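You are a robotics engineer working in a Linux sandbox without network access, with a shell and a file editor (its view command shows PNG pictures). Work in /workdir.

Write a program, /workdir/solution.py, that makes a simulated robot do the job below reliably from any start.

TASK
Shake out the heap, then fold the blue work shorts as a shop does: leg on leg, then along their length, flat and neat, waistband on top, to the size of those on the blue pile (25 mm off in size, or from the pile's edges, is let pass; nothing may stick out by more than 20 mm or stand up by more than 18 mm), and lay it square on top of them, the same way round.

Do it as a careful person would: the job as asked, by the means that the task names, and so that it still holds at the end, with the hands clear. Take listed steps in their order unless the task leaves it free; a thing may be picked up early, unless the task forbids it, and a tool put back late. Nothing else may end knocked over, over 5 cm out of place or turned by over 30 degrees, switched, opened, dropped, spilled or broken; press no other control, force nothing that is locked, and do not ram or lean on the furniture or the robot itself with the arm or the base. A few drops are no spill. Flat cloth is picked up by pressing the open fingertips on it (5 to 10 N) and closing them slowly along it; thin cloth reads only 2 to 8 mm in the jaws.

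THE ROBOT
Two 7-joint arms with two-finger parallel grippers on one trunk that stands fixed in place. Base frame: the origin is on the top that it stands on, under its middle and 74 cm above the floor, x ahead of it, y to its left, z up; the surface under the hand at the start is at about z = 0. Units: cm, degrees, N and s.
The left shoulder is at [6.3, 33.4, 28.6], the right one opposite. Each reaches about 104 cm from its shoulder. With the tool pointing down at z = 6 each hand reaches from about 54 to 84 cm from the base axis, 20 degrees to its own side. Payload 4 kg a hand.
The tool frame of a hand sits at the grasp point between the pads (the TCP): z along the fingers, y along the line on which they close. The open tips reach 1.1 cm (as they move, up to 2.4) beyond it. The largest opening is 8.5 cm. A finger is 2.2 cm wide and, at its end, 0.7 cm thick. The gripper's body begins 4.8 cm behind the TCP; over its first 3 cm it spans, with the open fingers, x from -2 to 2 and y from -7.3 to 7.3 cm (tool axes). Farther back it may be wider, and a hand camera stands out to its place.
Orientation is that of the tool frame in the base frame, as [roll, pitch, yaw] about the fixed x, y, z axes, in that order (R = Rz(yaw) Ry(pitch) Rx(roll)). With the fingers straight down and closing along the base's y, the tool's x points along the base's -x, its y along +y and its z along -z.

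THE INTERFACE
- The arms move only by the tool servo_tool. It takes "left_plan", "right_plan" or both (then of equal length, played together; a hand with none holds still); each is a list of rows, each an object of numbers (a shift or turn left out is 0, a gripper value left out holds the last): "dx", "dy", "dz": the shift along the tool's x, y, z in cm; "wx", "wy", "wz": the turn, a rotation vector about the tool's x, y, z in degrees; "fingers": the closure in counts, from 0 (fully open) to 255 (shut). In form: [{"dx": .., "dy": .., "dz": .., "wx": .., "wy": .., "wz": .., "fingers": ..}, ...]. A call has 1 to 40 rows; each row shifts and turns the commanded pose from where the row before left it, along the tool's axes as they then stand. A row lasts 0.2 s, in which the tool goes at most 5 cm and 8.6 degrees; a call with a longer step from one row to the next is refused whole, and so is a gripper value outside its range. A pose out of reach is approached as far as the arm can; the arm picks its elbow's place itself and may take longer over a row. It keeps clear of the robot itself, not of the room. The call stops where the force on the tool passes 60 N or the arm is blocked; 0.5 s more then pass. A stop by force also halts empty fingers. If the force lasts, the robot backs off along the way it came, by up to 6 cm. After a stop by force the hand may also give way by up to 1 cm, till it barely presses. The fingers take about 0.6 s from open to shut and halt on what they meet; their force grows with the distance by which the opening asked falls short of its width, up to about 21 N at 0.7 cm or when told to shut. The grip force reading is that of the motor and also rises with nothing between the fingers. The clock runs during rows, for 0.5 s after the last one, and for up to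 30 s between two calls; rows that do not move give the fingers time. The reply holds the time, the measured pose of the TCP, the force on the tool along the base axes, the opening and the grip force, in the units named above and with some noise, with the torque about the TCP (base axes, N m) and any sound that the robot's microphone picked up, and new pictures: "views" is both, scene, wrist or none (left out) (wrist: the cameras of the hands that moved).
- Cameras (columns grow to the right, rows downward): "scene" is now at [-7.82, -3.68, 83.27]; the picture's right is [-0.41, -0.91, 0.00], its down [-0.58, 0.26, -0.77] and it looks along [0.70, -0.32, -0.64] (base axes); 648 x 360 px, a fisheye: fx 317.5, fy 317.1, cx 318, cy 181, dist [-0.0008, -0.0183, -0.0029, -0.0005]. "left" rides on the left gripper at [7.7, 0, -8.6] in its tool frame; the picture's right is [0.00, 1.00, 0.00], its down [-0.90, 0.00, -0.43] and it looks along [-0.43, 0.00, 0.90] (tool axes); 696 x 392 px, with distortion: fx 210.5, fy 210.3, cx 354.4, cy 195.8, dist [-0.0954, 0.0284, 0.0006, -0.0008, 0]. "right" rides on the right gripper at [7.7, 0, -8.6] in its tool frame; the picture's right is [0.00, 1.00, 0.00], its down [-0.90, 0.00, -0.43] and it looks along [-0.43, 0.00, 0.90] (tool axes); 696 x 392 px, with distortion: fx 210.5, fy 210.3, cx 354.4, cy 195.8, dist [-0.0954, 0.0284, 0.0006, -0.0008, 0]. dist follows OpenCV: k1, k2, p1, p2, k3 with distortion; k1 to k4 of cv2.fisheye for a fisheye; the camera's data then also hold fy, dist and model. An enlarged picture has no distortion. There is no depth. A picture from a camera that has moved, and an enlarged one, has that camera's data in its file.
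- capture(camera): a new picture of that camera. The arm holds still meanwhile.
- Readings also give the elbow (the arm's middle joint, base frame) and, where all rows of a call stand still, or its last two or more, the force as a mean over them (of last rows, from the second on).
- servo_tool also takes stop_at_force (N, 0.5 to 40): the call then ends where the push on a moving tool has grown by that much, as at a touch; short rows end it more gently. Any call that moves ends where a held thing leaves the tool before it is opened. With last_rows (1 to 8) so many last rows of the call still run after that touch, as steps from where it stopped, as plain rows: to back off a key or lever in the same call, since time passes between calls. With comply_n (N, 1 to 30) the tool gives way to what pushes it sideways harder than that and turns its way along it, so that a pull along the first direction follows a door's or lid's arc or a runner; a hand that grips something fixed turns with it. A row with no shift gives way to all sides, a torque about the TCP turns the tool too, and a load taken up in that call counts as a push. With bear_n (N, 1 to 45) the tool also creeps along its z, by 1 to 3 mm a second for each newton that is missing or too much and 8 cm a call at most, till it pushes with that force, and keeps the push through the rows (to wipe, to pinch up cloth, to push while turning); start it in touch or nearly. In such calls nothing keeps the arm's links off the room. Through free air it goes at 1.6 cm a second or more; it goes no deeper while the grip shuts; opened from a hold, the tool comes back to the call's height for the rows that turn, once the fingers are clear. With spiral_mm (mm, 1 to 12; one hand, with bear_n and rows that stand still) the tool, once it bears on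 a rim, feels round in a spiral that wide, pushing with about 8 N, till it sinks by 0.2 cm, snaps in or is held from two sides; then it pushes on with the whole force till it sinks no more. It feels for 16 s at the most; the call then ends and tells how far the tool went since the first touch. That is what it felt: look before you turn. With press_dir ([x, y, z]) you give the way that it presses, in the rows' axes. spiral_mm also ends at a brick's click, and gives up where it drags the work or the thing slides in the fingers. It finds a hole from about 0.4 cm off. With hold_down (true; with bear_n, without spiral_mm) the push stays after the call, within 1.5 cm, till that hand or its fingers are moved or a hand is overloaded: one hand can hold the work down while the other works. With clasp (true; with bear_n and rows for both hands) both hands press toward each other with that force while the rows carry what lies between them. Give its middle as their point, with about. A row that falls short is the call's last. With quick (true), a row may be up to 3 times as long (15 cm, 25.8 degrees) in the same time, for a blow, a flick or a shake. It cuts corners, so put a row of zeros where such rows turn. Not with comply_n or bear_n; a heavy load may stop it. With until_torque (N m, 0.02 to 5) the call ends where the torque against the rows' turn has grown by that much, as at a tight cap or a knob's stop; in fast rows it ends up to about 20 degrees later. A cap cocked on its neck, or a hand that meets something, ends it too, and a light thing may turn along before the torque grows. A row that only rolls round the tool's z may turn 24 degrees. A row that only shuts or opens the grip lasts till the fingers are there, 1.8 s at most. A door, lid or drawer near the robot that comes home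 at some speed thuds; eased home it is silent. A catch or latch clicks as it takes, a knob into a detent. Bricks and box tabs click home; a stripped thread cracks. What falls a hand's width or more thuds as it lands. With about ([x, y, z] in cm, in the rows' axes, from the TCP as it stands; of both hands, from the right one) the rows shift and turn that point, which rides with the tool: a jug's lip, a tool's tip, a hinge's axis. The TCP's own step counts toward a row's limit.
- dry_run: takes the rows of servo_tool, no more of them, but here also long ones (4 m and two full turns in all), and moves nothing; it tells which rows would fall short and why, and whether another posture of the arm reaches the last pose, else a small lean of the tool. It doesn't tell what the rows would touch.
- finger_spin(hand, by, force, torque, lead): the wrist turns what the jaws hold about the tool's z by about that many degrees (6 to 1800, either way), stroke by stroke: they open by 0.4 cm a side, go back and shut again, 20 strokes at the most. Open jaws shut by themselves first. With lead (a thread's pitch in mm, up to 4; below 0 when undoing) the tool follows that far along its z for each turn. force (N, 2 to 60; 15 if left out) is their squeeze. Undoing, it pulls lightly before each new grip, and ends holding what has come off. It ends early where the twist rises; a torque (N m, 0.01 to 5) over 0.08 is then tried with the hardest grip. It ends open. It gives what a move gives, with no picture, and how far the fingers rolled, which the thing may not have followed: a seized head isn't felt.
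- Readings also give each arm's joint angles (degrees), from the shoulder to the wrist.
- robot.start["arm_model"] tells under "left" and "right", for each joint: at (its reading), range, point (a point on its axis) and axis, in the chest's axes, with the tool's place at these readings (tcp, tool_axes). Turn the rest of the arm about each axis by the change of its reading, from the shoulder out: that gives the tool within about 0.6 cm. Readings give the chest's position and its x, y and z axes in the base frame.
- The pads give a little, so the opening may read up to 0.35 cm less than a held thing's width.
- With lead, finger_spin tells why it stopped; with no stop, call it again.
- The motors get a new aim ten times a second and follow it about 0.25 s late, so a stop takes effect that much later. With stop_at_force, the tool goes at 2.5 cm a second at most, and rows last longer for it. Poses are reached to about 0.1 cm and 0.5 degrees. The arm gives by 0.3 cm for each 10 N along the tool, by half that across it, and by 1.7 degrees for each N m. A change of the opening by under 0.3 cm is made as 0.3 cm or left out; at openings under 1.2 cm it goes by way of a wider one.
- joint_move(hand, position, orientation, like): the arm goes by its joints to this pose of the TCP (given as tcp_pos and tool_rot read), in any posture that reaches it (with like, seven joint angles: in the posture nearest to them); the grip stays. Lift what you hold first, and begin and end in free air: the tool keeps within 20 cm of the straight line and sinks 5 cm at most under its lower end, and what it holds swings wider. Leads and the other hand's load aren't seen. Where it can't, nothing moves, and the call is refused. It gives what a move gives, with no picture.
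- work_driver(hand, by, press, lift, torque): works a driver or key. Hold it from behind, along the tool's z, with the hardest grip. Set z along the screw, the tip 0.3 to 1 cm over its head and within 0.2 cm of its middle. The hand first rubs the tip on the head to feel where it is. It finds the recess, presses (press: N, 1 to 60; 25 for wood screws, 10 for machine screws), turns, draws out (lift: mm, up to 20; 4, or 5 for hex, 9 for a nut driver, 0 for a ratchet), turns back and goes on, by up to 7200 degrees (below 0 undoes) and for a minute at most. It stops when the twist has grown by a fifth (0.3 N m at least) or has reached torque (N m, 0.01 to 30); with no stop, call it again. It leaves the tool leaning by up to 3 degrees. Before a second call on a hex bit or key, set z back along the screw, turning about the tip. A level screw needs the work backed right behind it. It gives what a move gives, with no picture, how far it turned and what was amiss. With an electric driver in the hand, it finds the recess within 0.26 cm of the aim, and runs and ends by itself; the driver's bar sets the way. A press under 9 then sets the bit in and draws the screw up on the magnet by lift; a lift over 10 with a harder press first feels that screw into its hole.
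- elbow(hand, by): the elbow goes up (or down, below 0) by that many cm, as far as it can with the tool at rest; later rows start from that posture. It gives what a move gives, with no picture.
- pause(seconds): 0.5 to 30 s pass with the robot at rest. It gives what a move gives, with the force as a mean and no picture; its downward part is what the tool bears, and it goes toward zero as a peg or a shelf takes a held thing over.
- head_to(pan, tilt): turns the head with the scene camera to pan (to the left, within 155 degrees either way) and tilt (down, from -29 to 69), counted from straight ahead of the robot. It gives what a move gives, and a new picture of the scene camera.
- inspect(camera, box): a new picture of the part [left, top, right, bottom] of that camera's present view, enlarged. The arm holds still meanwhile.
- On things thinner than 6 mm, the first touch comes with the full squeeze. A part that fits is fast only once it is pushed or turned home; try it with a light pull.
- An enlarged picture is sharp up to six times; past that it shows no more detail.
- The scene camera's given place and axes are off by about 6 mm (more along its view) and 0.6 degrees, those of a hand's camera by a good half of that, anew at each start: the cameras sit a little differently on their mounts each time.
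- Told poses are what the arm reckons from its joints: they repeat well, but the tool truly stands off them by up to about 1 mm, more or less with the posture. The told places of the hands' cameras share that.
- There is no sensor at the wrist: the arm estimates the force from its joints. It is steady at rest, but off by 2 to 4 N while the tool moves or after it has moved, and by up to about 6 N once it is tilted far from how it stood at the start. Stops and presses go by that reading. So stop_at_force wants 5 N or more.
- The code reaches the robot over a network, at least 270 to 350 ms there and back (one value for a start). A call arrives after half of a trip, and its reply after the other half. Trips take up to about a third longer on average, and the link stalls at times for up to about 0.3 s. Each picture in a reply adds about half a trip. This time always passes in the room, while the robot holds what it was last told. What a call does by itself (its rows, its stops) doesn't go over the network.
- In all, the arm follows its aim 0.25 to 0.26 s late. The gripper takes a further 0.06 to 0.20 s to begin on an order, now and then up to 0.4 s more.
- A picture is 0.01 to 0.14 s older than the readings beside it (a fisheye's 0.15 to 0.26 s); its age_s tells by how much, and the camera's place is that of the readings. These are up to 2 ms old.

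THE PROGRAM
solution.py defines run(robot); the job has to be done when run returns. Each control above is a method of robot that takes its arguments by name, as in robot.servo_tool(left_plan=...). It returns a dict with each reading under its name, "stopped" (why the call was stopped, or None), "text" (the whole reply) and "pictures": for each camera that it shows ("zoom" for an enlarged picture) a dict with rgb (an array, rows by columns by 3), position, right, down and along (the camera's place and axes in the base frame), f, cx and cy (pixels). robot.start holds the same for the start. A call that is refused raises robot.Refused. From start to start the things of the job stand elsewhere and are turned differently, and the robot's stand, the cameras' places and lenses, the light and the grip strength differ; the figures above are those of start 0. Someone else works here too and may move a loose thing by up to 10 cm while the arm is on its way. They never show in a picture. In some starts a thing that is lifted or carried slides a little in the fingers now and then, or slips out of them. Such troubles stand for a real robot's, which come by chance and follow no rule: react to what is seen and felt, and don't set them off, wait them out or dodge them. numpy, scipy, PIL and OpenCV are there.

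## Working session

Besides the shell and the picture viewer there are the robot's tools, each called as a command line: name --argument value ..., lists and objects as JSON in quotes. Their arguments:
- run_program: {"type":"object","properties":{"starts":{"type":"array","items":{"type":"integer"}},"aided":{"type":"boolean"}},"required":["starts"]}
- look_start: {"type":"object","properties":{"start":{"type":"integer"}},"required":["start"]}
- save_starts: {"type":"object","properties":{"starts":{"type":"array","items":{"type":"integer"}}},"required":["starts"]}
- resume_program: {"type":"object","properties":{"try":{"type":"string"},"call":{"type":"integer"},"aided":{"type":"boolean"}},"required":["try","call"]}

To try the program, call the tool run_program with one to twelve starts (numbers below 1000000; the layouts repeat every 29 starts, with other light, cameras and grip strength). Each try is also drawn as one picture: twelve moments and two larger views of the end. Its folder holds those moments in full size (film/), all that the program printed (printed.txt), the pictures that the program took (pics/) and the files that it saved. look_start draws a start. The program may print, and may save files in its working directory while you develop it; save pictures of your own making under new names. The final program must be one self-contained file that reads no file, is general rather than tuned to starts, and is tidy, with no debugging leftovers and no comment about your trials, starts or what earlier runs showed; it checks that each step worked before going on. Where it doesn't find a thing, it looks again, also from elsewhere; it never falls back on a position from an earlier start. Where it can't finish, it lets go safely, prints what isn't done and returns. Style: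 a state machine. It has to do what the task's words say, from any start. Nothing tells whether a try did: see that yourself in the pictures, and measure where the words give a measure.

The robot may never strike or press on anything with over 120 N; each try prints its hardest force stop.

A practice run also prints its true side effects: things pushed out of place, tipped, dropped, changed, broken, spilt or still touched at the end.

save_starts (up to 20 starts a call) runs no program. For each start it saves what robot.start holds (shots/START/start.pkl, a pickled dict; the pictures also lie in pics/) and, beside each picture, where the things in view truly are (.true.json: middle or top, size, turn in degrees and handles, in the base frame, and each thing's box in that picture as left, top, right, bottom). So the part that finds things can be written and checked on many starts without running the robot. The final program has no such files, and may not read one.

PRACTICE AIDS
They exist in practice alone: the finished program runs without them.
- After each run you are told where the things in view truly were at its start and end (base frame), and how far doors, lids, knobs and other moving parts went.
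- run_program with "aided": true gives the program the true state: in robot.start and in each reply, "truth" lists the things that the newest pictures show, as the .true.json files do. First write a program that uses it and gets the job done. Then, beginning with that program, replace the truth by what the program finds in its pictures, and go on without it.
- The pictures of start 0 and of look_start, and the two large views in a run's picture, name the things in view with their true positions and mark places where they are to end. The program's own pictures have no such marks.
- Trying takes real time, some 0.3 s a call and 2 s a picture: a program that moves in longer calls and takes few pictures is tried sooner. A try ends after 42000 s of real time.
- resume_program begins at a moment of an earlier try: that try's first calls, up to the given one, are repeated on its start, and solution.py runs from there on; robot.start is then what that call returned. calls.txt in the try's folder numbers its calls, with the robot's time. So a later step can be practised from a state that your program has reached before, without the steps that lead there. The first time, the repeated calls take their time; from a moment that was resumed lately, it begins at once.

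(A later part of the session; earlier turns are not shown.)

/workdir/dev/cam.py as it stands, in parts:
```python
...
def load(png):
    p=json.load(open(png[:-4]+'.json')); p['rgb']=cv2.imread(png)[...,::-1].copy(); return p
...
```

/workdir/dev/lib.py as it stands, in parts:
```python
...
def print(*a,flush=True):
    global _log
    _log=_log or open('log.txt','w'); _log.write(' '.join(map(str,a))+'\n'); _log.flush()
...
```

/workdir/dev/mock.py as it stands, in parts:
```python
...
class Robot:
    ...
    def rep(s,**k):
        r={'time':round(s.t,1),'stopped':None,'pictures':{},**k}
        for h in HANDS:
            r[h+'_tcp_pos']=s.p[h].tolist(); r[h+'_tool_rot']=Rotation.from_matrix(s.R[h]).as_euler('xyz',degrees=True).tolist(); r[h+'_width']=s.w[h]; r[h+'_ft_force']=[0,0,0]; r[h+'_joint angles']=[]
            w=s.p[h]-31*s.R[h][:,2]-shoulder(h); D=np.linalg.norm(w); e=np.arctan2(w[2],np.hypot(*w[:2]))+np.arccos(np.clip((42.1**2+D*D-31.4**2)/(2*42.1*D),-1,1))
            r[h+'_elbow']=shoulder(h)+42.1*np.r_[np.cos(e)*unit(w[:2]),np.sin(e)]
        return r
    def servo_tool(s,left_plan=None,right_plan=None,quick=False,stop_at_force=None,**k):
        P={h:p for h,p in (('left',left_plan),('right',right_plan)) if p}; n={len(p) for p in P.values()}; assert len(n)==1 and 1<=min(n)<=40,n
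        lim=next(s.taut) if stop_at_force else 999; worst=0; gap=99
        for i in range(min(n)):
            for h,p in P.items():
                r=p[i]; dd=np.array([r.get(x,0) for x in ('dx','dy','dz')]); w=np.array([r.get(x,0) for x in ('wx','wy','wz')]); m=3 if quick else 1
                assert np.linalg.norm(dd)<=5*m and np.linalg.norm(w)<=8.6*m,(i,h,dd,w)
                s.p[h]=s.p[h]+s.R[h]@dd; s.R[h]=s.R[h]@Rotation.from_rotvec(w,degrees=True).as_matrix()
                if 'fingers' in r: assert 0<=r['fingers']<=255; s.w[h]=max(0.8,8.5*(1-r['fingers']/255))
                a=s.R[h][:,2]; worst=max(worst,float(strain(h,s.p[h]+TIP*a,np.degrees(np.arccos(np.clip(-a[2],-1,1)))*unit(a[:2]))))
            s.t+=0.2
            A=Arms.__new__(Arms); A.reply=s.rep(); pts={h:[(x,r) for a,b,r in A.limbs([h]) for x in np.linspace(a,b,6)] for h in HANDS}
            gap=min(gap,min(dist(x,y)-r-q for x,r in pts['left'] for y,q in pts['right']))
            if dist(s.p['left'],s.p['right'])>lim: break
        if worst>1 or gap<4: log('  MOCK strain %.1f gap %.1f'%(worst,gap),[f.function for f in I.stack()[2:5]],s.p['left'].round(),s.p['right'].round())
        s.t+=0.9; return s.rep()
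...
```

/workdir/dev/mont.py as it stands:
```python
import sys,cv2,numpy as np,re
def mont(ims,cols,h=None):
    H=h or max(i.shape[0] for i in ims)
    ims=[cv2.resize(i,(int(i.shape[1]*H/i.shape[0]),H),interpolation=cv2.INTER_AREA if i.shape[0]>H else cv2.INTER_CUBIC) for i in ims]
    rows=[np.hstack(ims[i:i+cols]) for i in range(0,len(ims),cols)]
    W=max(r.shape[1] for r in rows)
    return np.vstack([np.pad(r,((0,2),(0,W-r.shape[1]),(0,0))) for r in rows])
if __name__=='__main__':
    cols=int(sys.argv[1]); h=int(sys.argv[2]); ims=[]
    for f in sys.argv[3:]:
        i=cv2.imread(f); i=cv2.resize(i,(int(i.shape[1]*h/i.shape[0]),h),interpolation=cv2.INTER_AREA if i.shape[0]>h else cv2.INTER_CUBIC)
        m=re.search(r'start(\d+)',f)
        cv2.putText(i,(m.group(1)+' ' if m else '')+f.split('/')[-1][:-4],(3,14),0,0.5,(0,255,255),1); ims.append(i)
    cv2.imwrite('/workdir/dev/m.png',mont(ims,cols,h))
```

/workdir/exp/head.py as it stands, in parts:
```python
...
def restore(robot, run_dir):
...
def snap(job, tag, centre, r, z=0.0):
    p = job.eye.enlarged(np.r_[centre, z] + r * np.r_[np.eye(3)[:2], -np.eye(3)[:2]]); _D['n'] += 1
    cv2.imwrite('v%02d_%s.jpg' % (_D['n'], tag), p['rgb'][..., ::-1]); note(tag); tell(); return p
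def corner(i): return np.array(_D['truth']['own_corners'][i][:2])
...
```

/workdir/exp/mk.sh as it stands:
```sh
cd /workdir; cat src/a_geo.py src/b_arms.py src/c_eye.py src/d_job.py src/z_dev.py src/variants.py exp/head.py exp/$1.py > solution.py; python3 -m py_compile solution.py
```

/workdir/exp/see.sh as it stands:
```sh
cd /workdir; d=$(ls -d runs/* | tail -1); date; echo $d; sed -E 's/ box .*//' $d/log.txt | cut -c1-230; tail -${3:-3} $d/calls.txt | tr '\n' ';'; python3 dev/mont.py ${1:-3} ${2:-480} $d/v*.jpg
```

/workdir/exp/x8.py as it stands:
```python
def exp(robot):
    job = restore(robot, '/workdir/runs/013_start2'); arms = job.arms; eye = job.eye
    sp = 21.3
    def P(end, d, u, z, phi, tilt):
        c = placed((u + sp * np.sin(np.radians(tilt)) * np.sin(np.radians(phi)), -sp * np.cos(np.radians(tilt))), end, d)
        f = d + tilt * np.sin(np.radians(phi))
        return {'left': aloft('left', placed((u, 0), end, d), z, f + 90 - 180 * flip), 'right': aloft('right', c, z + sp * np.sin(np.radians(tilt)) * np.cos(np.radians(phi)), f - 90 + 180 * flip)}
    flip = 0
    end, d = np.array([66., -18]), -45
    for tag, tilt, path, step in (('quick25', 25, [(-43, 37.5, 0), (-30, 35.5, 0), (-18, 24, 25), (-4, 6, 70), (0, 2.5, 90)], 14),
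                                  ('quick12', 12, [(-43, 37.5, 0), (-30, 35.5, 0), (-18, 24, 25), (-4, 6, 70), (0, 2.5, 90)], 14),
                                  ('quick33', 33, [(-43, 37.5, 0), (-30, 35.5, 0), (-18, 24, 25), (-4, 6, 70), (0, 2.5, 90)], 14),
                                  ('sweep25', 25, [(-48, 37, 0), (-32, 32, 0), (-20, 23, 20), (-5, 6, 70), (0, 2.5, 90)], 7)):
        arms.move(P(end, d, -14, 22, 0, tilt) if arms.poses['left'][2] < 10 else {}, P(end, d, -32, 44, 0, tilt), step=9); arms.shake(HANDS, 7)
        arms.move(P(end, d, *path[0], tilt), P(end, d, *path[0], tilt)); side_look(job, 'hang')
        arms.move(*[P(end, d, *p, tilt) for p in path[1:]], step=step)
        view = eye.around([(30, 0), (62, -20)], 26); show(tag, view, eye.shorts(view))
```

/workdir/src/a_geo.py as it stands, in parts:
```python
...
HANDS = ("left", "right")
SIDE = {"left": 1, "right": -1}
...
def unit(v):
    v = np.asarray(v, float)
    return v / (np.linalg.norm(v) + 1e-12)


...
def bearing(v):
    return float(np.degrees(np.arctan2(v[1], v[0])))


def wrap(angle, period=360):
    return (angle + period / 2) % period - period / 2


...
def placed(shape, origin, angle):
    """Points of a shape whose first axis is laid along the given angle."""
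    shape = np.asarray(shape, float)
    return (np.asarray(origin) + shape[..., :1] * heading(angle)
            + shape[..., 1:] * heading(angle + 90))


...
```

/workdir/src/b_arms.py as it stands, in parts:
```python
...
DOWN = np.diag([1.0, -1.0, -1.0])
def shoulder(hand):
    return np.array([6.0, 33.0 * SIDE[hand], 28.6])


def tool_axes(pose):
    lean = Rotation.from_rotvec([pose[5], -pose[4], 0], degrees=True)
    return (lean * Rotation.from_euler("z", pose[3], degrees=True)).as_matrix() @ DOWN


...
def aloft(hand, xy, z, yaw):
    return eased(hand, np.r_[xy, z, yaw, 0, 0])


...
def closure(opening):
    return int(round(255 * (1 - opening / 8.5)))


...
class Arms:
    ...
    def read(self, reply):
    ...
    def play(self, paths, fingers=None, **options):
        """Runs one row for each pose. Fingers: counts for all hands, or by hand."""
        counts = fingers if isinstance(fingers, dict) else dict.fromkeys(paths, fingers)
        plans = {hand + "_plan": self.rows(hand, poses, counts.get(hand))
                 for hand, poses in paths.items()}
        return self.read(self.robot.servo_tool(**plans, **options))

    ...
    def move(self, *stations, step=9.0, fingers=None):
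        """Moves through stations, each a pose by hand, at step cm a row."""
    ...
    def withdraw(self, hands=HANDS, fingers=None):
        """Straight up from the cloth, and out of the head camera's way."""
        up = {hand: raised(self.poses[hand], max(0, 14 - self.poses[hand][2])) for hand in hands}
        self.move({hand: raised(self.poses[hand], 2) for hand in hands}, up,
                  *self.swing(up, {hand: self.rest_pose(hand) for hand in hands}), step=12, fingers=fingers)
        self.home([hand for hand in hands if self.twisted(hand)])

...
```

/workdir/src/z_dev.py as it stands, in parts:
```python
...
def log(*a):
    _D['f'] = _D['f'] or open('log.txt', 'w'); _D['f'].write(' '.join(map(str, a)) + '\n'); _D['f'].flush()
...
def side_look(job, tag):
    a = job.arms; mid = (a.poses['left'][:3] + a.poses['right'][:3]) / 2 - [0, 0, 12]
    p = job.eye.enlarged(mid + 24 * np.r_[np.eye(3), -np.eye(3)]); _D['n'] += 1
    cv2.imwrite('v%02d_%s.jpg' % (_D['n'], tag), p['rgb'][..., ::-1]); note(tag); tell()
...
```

View /workdir/dev/m.png

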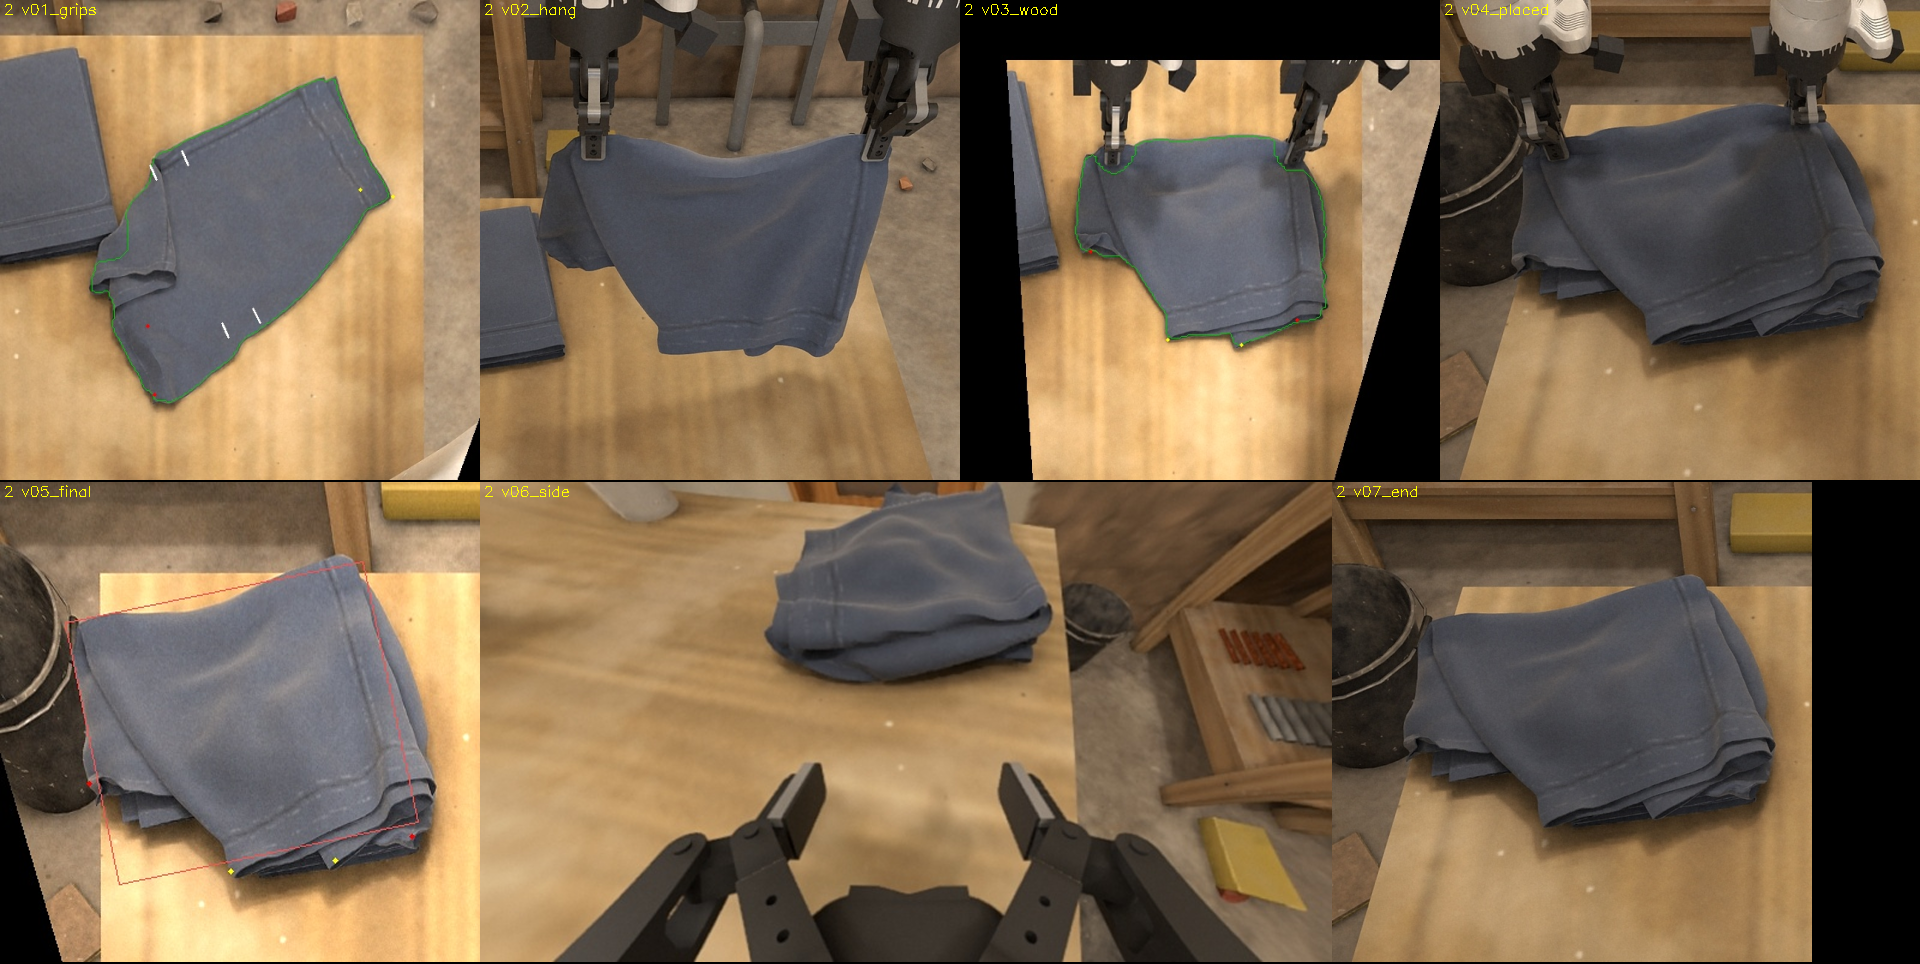

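```bash
cd /workdir; grep SHORT runs/023_start2/log.txt | head -1 | tr '|' '\n'; python3 - <<'EOF'
import pickle
s=pickle.load(open('/workdir/shots/2/start.pkl','rb'))
import json
print(json.dumps(s['arm_model'],default=lambda x:x.tolist())[:3000])
EOF
```

```text
SHORT 11.5 time: 153.4 
 left_tcp_pos: [42.24, 5.33, 45.93] 
 left_tool_rot: [177.1, -0.1, 44.2] 
 left_ft_force: [-4.7, -6.4, 2.9] 
 left_wrist_torque: [0.03, 0.2, -0.07] 
 left_width: 0.43 
 left_grip_force: 11.0 
 left_joint angles: [52.7, 19.6, 27.0, 55.9, -9.9, 103.5, -74.1] 
 left_elbow: [15.21, 21.9, 68.09] 
 right_tcp_pos: [28.75, -8.51, 54.58] 
 right_tool_rot: [173.5, 10.4, -167.0] 
 right_ft_force: [4.5, 5.7, -5.2] 
 right_wrist_torque: [-0.11, 0.08, 0.15] 
 right_width: 0.49 
 right_grip_force: 43.7 
 right_joint angles: [117.1, 25.6, 126.1, 66.3, -34.9, 117.0, -175.4] 
 right_elbow: [-1.11, -15.72, 66.3] 
 right hand out of reach, approached as far as the arm can: row 2 (row 2: joint 6, 7 at its end (1 is at the shoulder); short by 0.2 cm and 6.0 degrees) 
 left joints allow a turn about the tool's z of: [260.0, -110.0] 
 right joints allow a turn about the tool's z of: [0.0, -360.0] 
 chest position: [-0.0, -0.01, 28.57] 
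 chest axes: [[1.0, 0.0, 0.0], [0.0, 1.0, 0.0], [0.0, 0.0, 1.0]] 
 head pan, tilt: [-0.1, 52.1]
{"left": {"at": [2.66, 24.37, -41.32, 82.07, 16.0, 79.52, 135.74], "range": [[-175.0, 175.0], [-126.0, 126.0], [-175.0, 175.0], [2.0, 145.0], [-175.0, 175.0], [-117.0, 117.0], [-175.0, 175.0]], "point": [[6.0, 33.0, -12.83], [6.02, 33.54, 0.0], [14.73, 33.77, 19.17], [22.99, 32.91, 38.5], [37.25, 18.12, 34.9], [44.69, 10.83, 32.98], [44.67, 10.79, 16.24]], "axis": [[0.0, 0.0, -1.0], [0.0464, 0.9989, 0.0], [0.4121, -0.0191, 0.9109], [0.6356, 0.7224, -0.2724], [0.7034, -0.6873, -0.1812], [0.6986, 0.7155, -0.0015], [-0.0005, -0.0015, -1.0]], "slides": [false, false, false, false, false, false, false], "tcp": [44.66, 10.77, 2.03], "tool_axes": [[-1.0, 0.001, 0.0005], [0.001, 1.0, -0.0015], [-0.0005, -0.0015, -1.0]]}, "right": {"at": [36.33, 28.47, 65.44, 84.66, -25.94, 83.33, -150.5], "range": [[-175.0, 175.0], [-126.0, 126.0], [-175.0, 175.0], [2.0, 145.0], [-175.0, 175.0], [-117.0, 117.0], [-175.0, 175.0]], "point": [[6.0, -33.0, -12.83], [6.32, -33.43, 0.0], [14.77, -28.01, 18.5], [23.11, -21.55, 36.72], [41.4, -31.2, 34.03], [50.57, -36.35, 32.81], [50.6, -36.33, 16.07]], "axis": [[0.0, 0.0, 1.0], [-0.5925, 0.8056, 0.0], [-0.384, -0.2824, -0.8791], [0.3979, 0.8085, -0.4335], [-0.8653, 0.4877, 0.1154], [0.4911, 0.8711, 0.0012], [-0.0012, -0.0007, 1.0]], "slides": [false, false, false, false, false, false, false], "tcp": [50.62, -36.32, 1.86], "tool_axes": [[-1.0, -0.0015, -0.0012], [-0.0015, 1.0, 0.0007], [0.0012, 0.0007, -1.0]]}}
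```

```bash
cd /workdir; python3 - <<'EOF'
s=open('dev/mock.py').read()
s=s.replace("worst=0; gap=99","worst=0; gap=99; roll=0")
s=s.replace("            s.t+=0.2\n","""                out=bearing(s.p[h]-31*a-shoulder(h)); x=s.R[h][:,0]; lean=np.degrees(np.arccos(np.clip(-a[2],-1,1)))*unit(a[:2]); yw=bearing((tool_axes([0,0,0,0,*lean])@DOWN).T@x)
                roll=max(roll,abs(wrap(yw-out)))
            s.t+=0.2
""")
s=s.replace("if worst>1 or gap<4: log('  MOCK strain %.1f gap %.1f'%(worst,gap)","if worst>1 or gap<2 or roll>125: log('  MOCK strain %.1f gap %.1f roll %.0f'%(worst,gap,roll)")
s=s.replace("r[h+'_joint angles']=[]","r[h+'_joint angles']=[-SIDE[h]*bearing(s.p[h]-shoulder(h)),0,0,0,0,0,0]")
s=s.replace("'stopped':None,","'stopped':None,'text':'',")
open('dev/mock.py','w').write(s)
s=open('exp/x8.py').read()
s=s.replace("np.array([66., -18]), -45","np.array([72., -12]), -10").replace("(-48, 37, 0), (-32, 32, 0)","(-46, 36.5, 0), (-32, 32.5, 0)")
open('exp/x8.py','w').write(s)
EOF
sh exp/mk.sh x8; python3 dev/mock.py 2
```

```text
2   MOCK strain 0.0 gap 10.7 roll 129 ['move', 'exp', '_run'] [40. -6. 46.] [ 37. -26.  55.]
  MOCK strain 0.0 gap 10.7 roll 129 ['shake', 'exp', '_run'] [40. -6. 46.] [ 37. -26.  55.]
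  MOCK strain 0.0 gap 8.6 roll 138 ['move', 'exp', '_run'] [30. -5. 40.] [ 26. -24.  49.]
  MOCK strain 0.0 gap 7.8 roll 139 ['move', 'exp', '_run'] [ 71. -12.   5.] [ 77. -33.   5.]
  MOCK strain 0.0 gap 10.4 roll 134 ['move', 'exp', '_run'] [40. -6. 46.] [ 37. -27.  51.]
  MOCK strain 0.0 gap 11.2 roll 129 ['shake', 'exp', '_run'] [40. -6. 46.] [ 37. -27.  51.]
  MOCK strain 0.0 gap 9.3 roll 138 ['move', 'exp', '_run'] [30. -5. 40.] [ 26. -25.  44.]
  MOCK strain 0.0 gap 9.3 roll 128 ['move', 'exp', '_run'] [ 71. -12.   5.] [ 73. -33.   5.]
  MOCK strain 0.0 gap 7.7 roll 129 ['move', 'exp', '_run'] [40. -6. 46.] [ 37. -24.  58.]
  MOCK strain 0.0 gap 9.8 roll 129 ['shake', 'exp', '_run'] [40. -6. 46.] [ 37. -24.  58.]
  MOCK strain 0.0 gap 8.0 roll 138 ['move', 'exp', '_run'] [30. -5. 40.] [ 26. -22.  51.]
  MOCK strain 0.0 gap 6.8 roll 147 ['move', 'exp', '_run'] [ 71. -12.   5.] [ 80. -32.   5.]
  MOCK strain 0.0 gap 9.0 roll 142 ['move', 'exp', '_run'] [40. -6. 46.] [ 37. -26.  55.]
  MOCK strain 0.0 gap 10.7 roll 129 ['shake', 'exp', '_run'] [40. -6. 46.] [ 37. -26.  55.]
  MOCK strain 0.0 gap 8.4 roll 141 ['move', 'exp', '_run'] [27. -4. 39.] [ 23. -23.  48.]
  MOCK strain 0.0 gap 7.8 roll 139 ['move', 'exp', '_run'] [ 71. -12.   5.] [ 77. -33.   5.]
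```

```bash
cd /workdir; sed -i 's/f + 90 - 180 \* flip/f + 72/; s/f - 90 + 180 \* flip/f - 72/' exp/x8.py; sh exp/mk.sh x8; python3 dev/mock.py 2
```

```text
2   MOCK strain 0.0 gap 6.8 roll 129 ['move', 'exp', '_run'] [ 71. -12.   5.] [ 80. -32.   5.]
```

resume_program --try "020_start2" --call 51 --aided true

```text
start 2: the program ran to its end; ended at 188 s after 24 calls; force stops 0; side effects: work shorts is still touched; picture: runs/024_start2/film.png
truly, at the start (base frame, cm): blue work shorts middle [60.0, -19.2, 3.2], its own corners (two of the hem, then the upper outer ends) [[54.3, -16.6, 0.1], [58.9, -26.7, 0.1], [57.1, -28.9, 2.6], [50.1, -17.3, 0.5]], the middle of its top edge [61.2, -27.7, 4.5], 19% lying open; folded blue work shorts middle [57.2, 22.9, 2.4], turned 102.0 degrees; folded blue work shorts middle [58.9, 22.6, 0.8], turned 100.0 degrees
truly, at the end (base frame, cm): blue work shorts middle [62.5, -16.5, 1.2], its own corners (two of the hem, then the upper outer ends) [[53.5, -1.4, 0.2], [40.7, -0.7, 1.0], [63.1, -41.0, 0.2], [65.0, -36.4, 0.1]], the middle of its top edge [79.5, -34.9, 4.2], 45% lying open; folded blue work shorts middle [58.9, 22.6, 0.8], turned 100.0 degrees; folded blue work shorts middle [57.2, 22.9, 2.4], turned 102.0 degrees
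```

```bash
cd /workdir; sh exp/see.sh 4 480
```

```text
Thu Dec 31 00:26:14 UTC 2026
runs/024_start2
hang t 150.0 cpu 57 | l [29.7,-4.7,37.7,62.1,0.1,-0.3] F[0,-9,5] w0.43 J[93,24,59,69,-20,98,-101] | r [26.4,-23.5,46.4,-82.0,2.8,1.2] F[1,9,-5] w0.81 J[30,-12,3,84,1,106,-108]
   T [[42.2, -1.1, 9.1], [37.1, -2.6, 3.9], [28.9, -34.0, 32.1], [30.8, -29.4, 32.0]] neck [27.7, -27.2, 48.2] top 48.9 open 0.13
show quick25 t 153.3 cpu 94 | l [72.0,-11.5,2.4,86.6,14.3,-9.2] F[1,-10,0] w0.43 J[46,74,49,36,-52,65,-104] | r [77.2,-32.1,2.6,-57.0,2.4,0.7] F[-2,10,-1] w0.65 J[3,69,10,36,-11,74,-54]
   T [[56.6, -4.3, 0.3], [41.0, -3.3, 0.7], [66.6, -40.5, 0.2], [68.8, -35.8, 0.1]] neck [79.9, -34.9, 4.6] top 5.2 open 0.44
hang t 161.0 cpu 181 | l [29.6,-4.5,37.6,62.3,0.0,-0.1] F[-2,-5,0] w0.43 J[90,22,53,69,-18,97,-104] | r [26.0,-25.0,41.9,-82.0,0.4,0.2] F[1,5,-3] w0.65 J[31,-14,6,93,2,100,-106]
   T [[44.1, 0.2, 10.8], [36.9, 2.1, 4.2], [23.8, -33.0, 26.0], [27.3, -29.9, 26.7]] neck [27.4, -28.6, 43.5] top 44.2 open 0.12
show quick12 t 164.0 cpu 234 | l [71.9,-11.9,2.6,73.9,13.9,-9.2] F[-1,-7,0] w0.43 J[45,74,44,35,-47,65,-94] | r [72.6,-33.1,2.7,-70.0,-0.3,0.4] F[-2,8,1] w0.65 J[5,63,15,49,-15,70,-63]
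   T [[55.3, -5.1, 0.6], [43.8, 1.7, 0.1], [60.3, -38.9, 0.2], [63.2, -35.0, 0.1]] neck [74.6, -36.3, 4.2] top 5.1 open 0.41
hang t 171.7 cpu 339 | l [29.6,-4.6,37.6,61.7,-0.2,-0.4] F[-3,-9,7] w0.43 J[91,22,55,69,-19,97,-103] | r [26.6,-22.0,49.0,-82.4,7.4,3.5] F[1,8,-10] w0.65 J[33,-14,3,80,1,106,-112]
   T [[41.4, -4.4, 9.7], [35.8, -5.6, 3.8], [32.0, -29.5, 33.9], [32.1, -26.0, 34.4]] neck [27.7, -25.5, 50.9] top 51.3 open 0.13
show quick33 t 175.2 cpu 395 | l [72.2,-11.2,2.4,95.2,14.1,-8.7] F[0,-8,0] w0.43 J[45,74,47,36,-49,65,-114] | r [80.1,-31.0,2.8,-48.9,7.6,0.7] F[-3,6,-2] w0.65 J[4,69,12,36,-13,68,-46]
   T [[57.9, -4.6, 0.2], [41.3, -5.6, 0.4], [70.7, -40.2, 0.2], [72.8, -35.4, 0.1]] neck [82.8, -33.3, 4.9] top 6.3 open 0.41
hang t 183.2 cpu 496 | l [26.7,-4.0,36.6,61.9,-0.0,-0.2] F[-2,-8,5] w0.43 J[97,19,54,75,-15,93,-107] | r [23.4,-23.0,45.5,-82.0,2.2,1.0] F[0,8,-7] w0.65 J[35,-16,3,88,1,106,-114]
   T [[39.4, -2.1, 8.6], [34.6, -2.3, 3.1], [24.1, -32.6, 30.4], [26.1, -28.8, 30.9]] neck [24.6, -26.5, 47.4] top 47.9 open 0.13
show sweep25 t 187.2 cpu 540 | l [72.1,-11.4,2.4,86.7,13.9,-8.9] F[-2,-6,-1] w0.43 J[45,74,47,35,-49,65,-106] | r [77.1,-32.0,2.5,-56.8,2.3,0.7] F[-2,5,-1] w0.65 J[4,69,15,36,-15,74,-52]
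   T [[53.5, -1.4, 0.2], [40.7, -0.7, 1.0], [63.1, -41.0, 0.2], [65.0, -36.4, 0.1]] neck [79.5, -34.9, 4.2] top 5.0 open 0.45
73 183.5 s inspect;74 187.2 s servo_tool;75 187.6 s inspect;
```

View /workdir/dev/m.png

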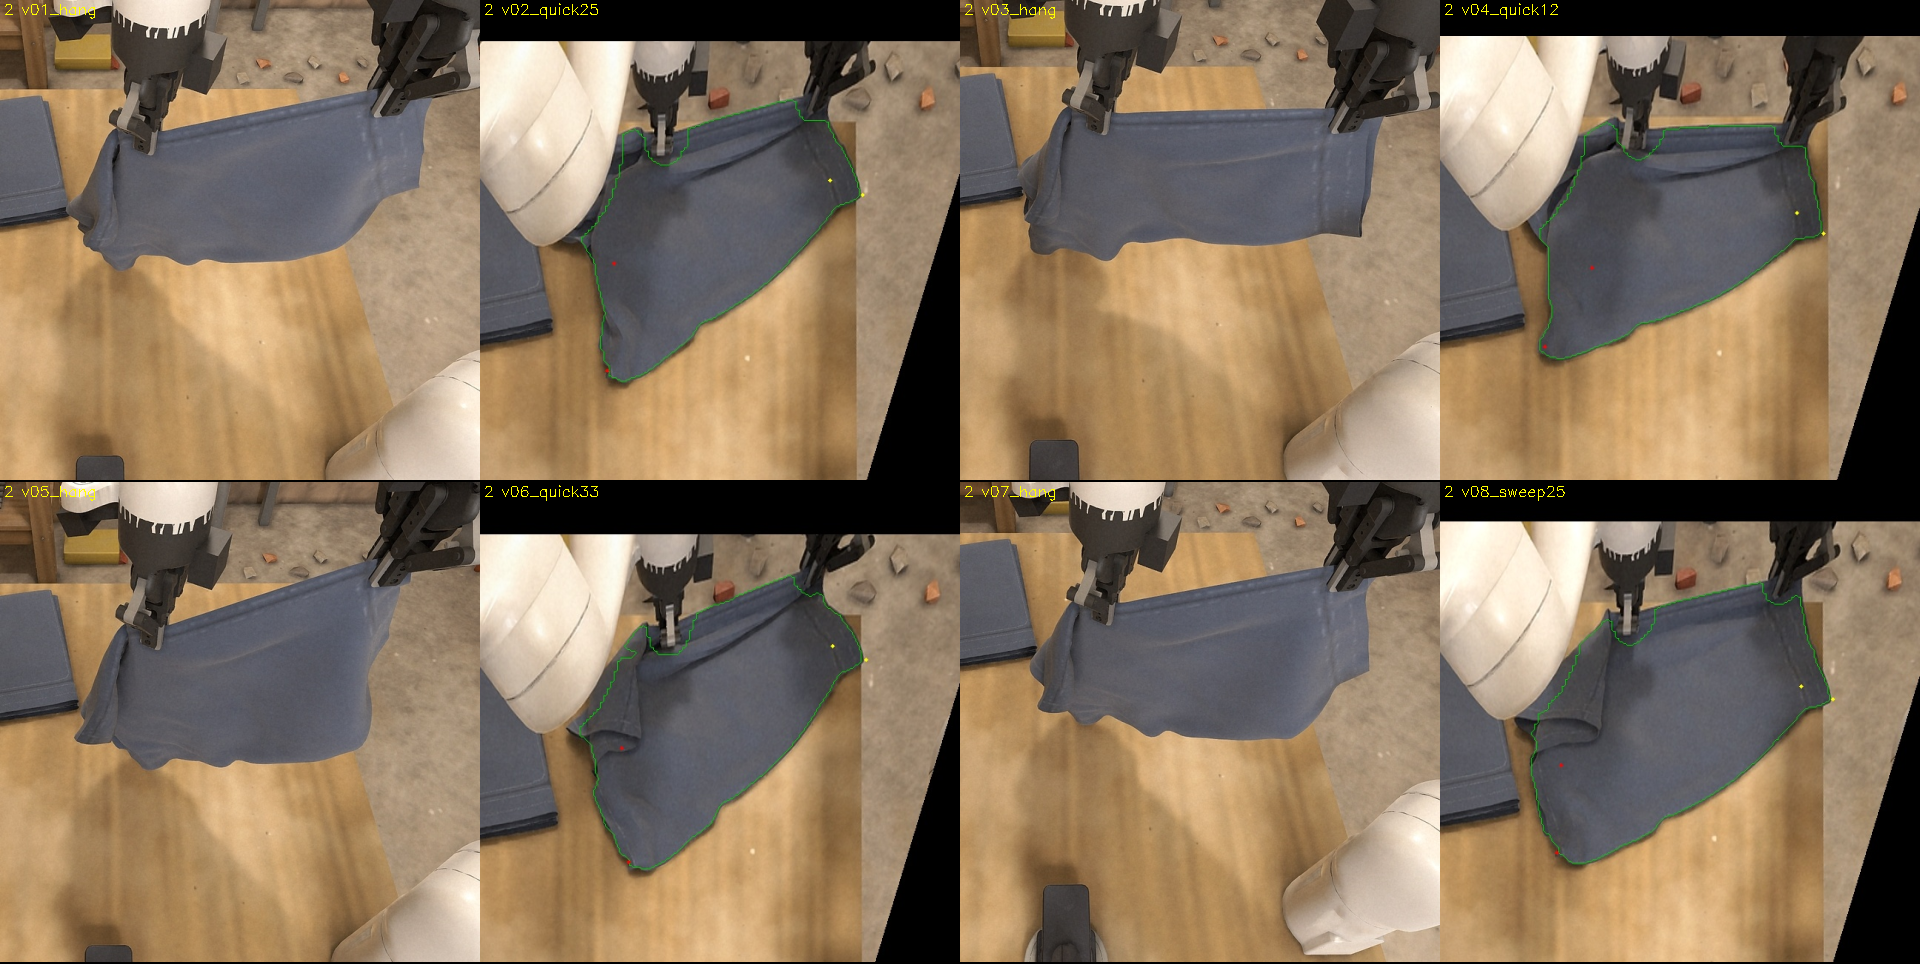

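```bash
cd /workdir; cat > exp/x9.py <<'EOF'
def exp(robot):
    job = restore(robot, '/workdir/runs/013_start2'); arms = job.arms; eye = job.eye
    sp = 20.5
    def P(end, d, u, z, phi, tilt):
        c = placed((u + sp * np.sin(np.radians(tilt)) * np.sin(np.radians(phi)), sp * np.cos(np.radians(tilt))), end, d)
        f = d - 180 - tilt * np.sin(np.radians(phi))
        return {'left': aloft('left', placed((u, 0), end, d), z, f + 80), 'right': aloft('right', c, z + sp * np.sin(np.radians(tilt)) * np.cos(np.radians(phi)), f - 80)}
    end, d = np.array([32., -3]), 190
    arms.move(P(end, d, -42, 38, 0, 20), P(end, d, -42, 38, 0, 20), P(end, d, -42, 38, 0, 20)); side_look(job, 'hang')
    arms.move(*[P(end, d, *p, 20) for p in [(-30, 33, 0), (-18, 23, 25), (-4, 6, 70), (0, 2.0, 90)]], step=7)
    arms.play({h: [arms.poses[h]] * 3 for h in HANDS}, closure(4))
    arms.withdraw()
    snap(job, 'all', (48, -8), 30); snap(job, 'hem', corner(0), 12)
EOF
sh exp/mk.sh x9; python3 dev/mock.py 2
```

```text
Traceback (most recent call last):
  File "/workdir/dev/mock.py", line 63, in <module>
    run(Robot()); print(st,open('log.txt').read() if len(sys.argv)>2 else ''.join(l for l in open('log.txt') if l.startswith(('spot','  MOCK','SETB','Trace'))))
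    ~~~^^^^^^^^^
  File "<string>", line 1122, in run
  File "<string>", line 1151, in _run
  File "<string>", line 1175, in exp
  File "<string>", line 1150, in corner
TypeError: 'NoneType' object is not subscriptable
```

resume_program --try "020_start2" --call 51 --aided true

```text
start 2: the program ran to its end; ended at 158 s after 7 calls; force stops 0; side effects: none; picture: runs/025_start2/film.png
truly, at the start (base frame, cm): blue work shorts middle [60.0, -19.2, 3.2], its own corners (two of the hem, then the upper outer ends) [[54.3, -16.6, 0.1], [58.9, -26.7, 0.1], [57.1, -28.9, 2.6], [50.1, -17.3, 0.5]], the middle of its top edge [61.2, -27.7, 4.5], 19% lying open; folded blue work shorts middle [57.2, 22.9, 2.4], turned 102.0 degrees; folded blue work shorts middle [58.9, 22.6, 0.8], turned 100.0 degrees
truly, at the end (base frame, cm): blue work shorts middle [42.3, -7.6, 1.6], its own corners (two of the hem, then the upper outer ends) [[60.8, 8.3, 5.0], [56.1, 2.6, 2.6], [41.6, -30.8, 0.3], [42.9, -27.9, 1.7]], the middle of its top edge [25.5, -26.7, 1.8], 40% lying open
```

```bash
cd /workdir; sh exp/see.sh 3 640
```

```text
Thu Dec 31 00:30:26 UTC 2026
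runs/025_start2
hang t 146.6 cpu 26 | l [73.4,4.2,38.2,89.8,24.8,-10.5] F[-2,-3,0] w0.43 J[39,45,55,36,-45,83,-98] | r [76.8,-14.7,44.9,-70.0,32.8,8.6] F[-1,2,-2] w0.73 J[18,36,12,36,-9,75,-81]
   T [[82.7, 12.9, 9.4], [76.7, 9.0, 4.0], [81.0, -23.8, 30.3], [83.1, -19.1, 31.2]] neck [77.7, -18.3, 46.9] top 46.9 open 0.13
all t 157.2 cpu 121 | l [40.1,56.0,25.7,0.0,-0.2,-0.4] F[-2,-1,1] w4.05 J[-3,18,43,94,-13,74,48] | r [40.2,-56.0,26.0,-0.0,0.2,-0.1] F[0,0,0] w4.0 J[-77,29,-67,91,27,78,7]
   T [[60.8, 8.3, 5.0], [56.1, 2.6, 2.6], [41.6, -30.8, 0.3], [42.9, -27.9, 1.7]] neck [25.5, -26.7, 1.8] top 7.1 open 0.4
hem t 157.2 cpu 122 | l [40.1,56.0,25.7,0.0,-0.2,-0.4] F[-2,-1,1] w4.05 J[-3,18,43,94,-13,74,48] | r [40.2,-56.0,26.0,-0.0,0.2,-0.1] F[0,0,0] w4.0 J[-77,29,-67,91,27,78,7]
   T [[60.8, 8.3, 5.0], [56.1, 2.6, 2.6], [41.6, -30.8, 0.3], [42.9, -27.9, 1.7]] neck [25.5, -26.7, 1.8] top 7.1 open 0.4
56 157.2 s servo_tool;57 157.5 s inspect;58 158.0 s inspect;
```

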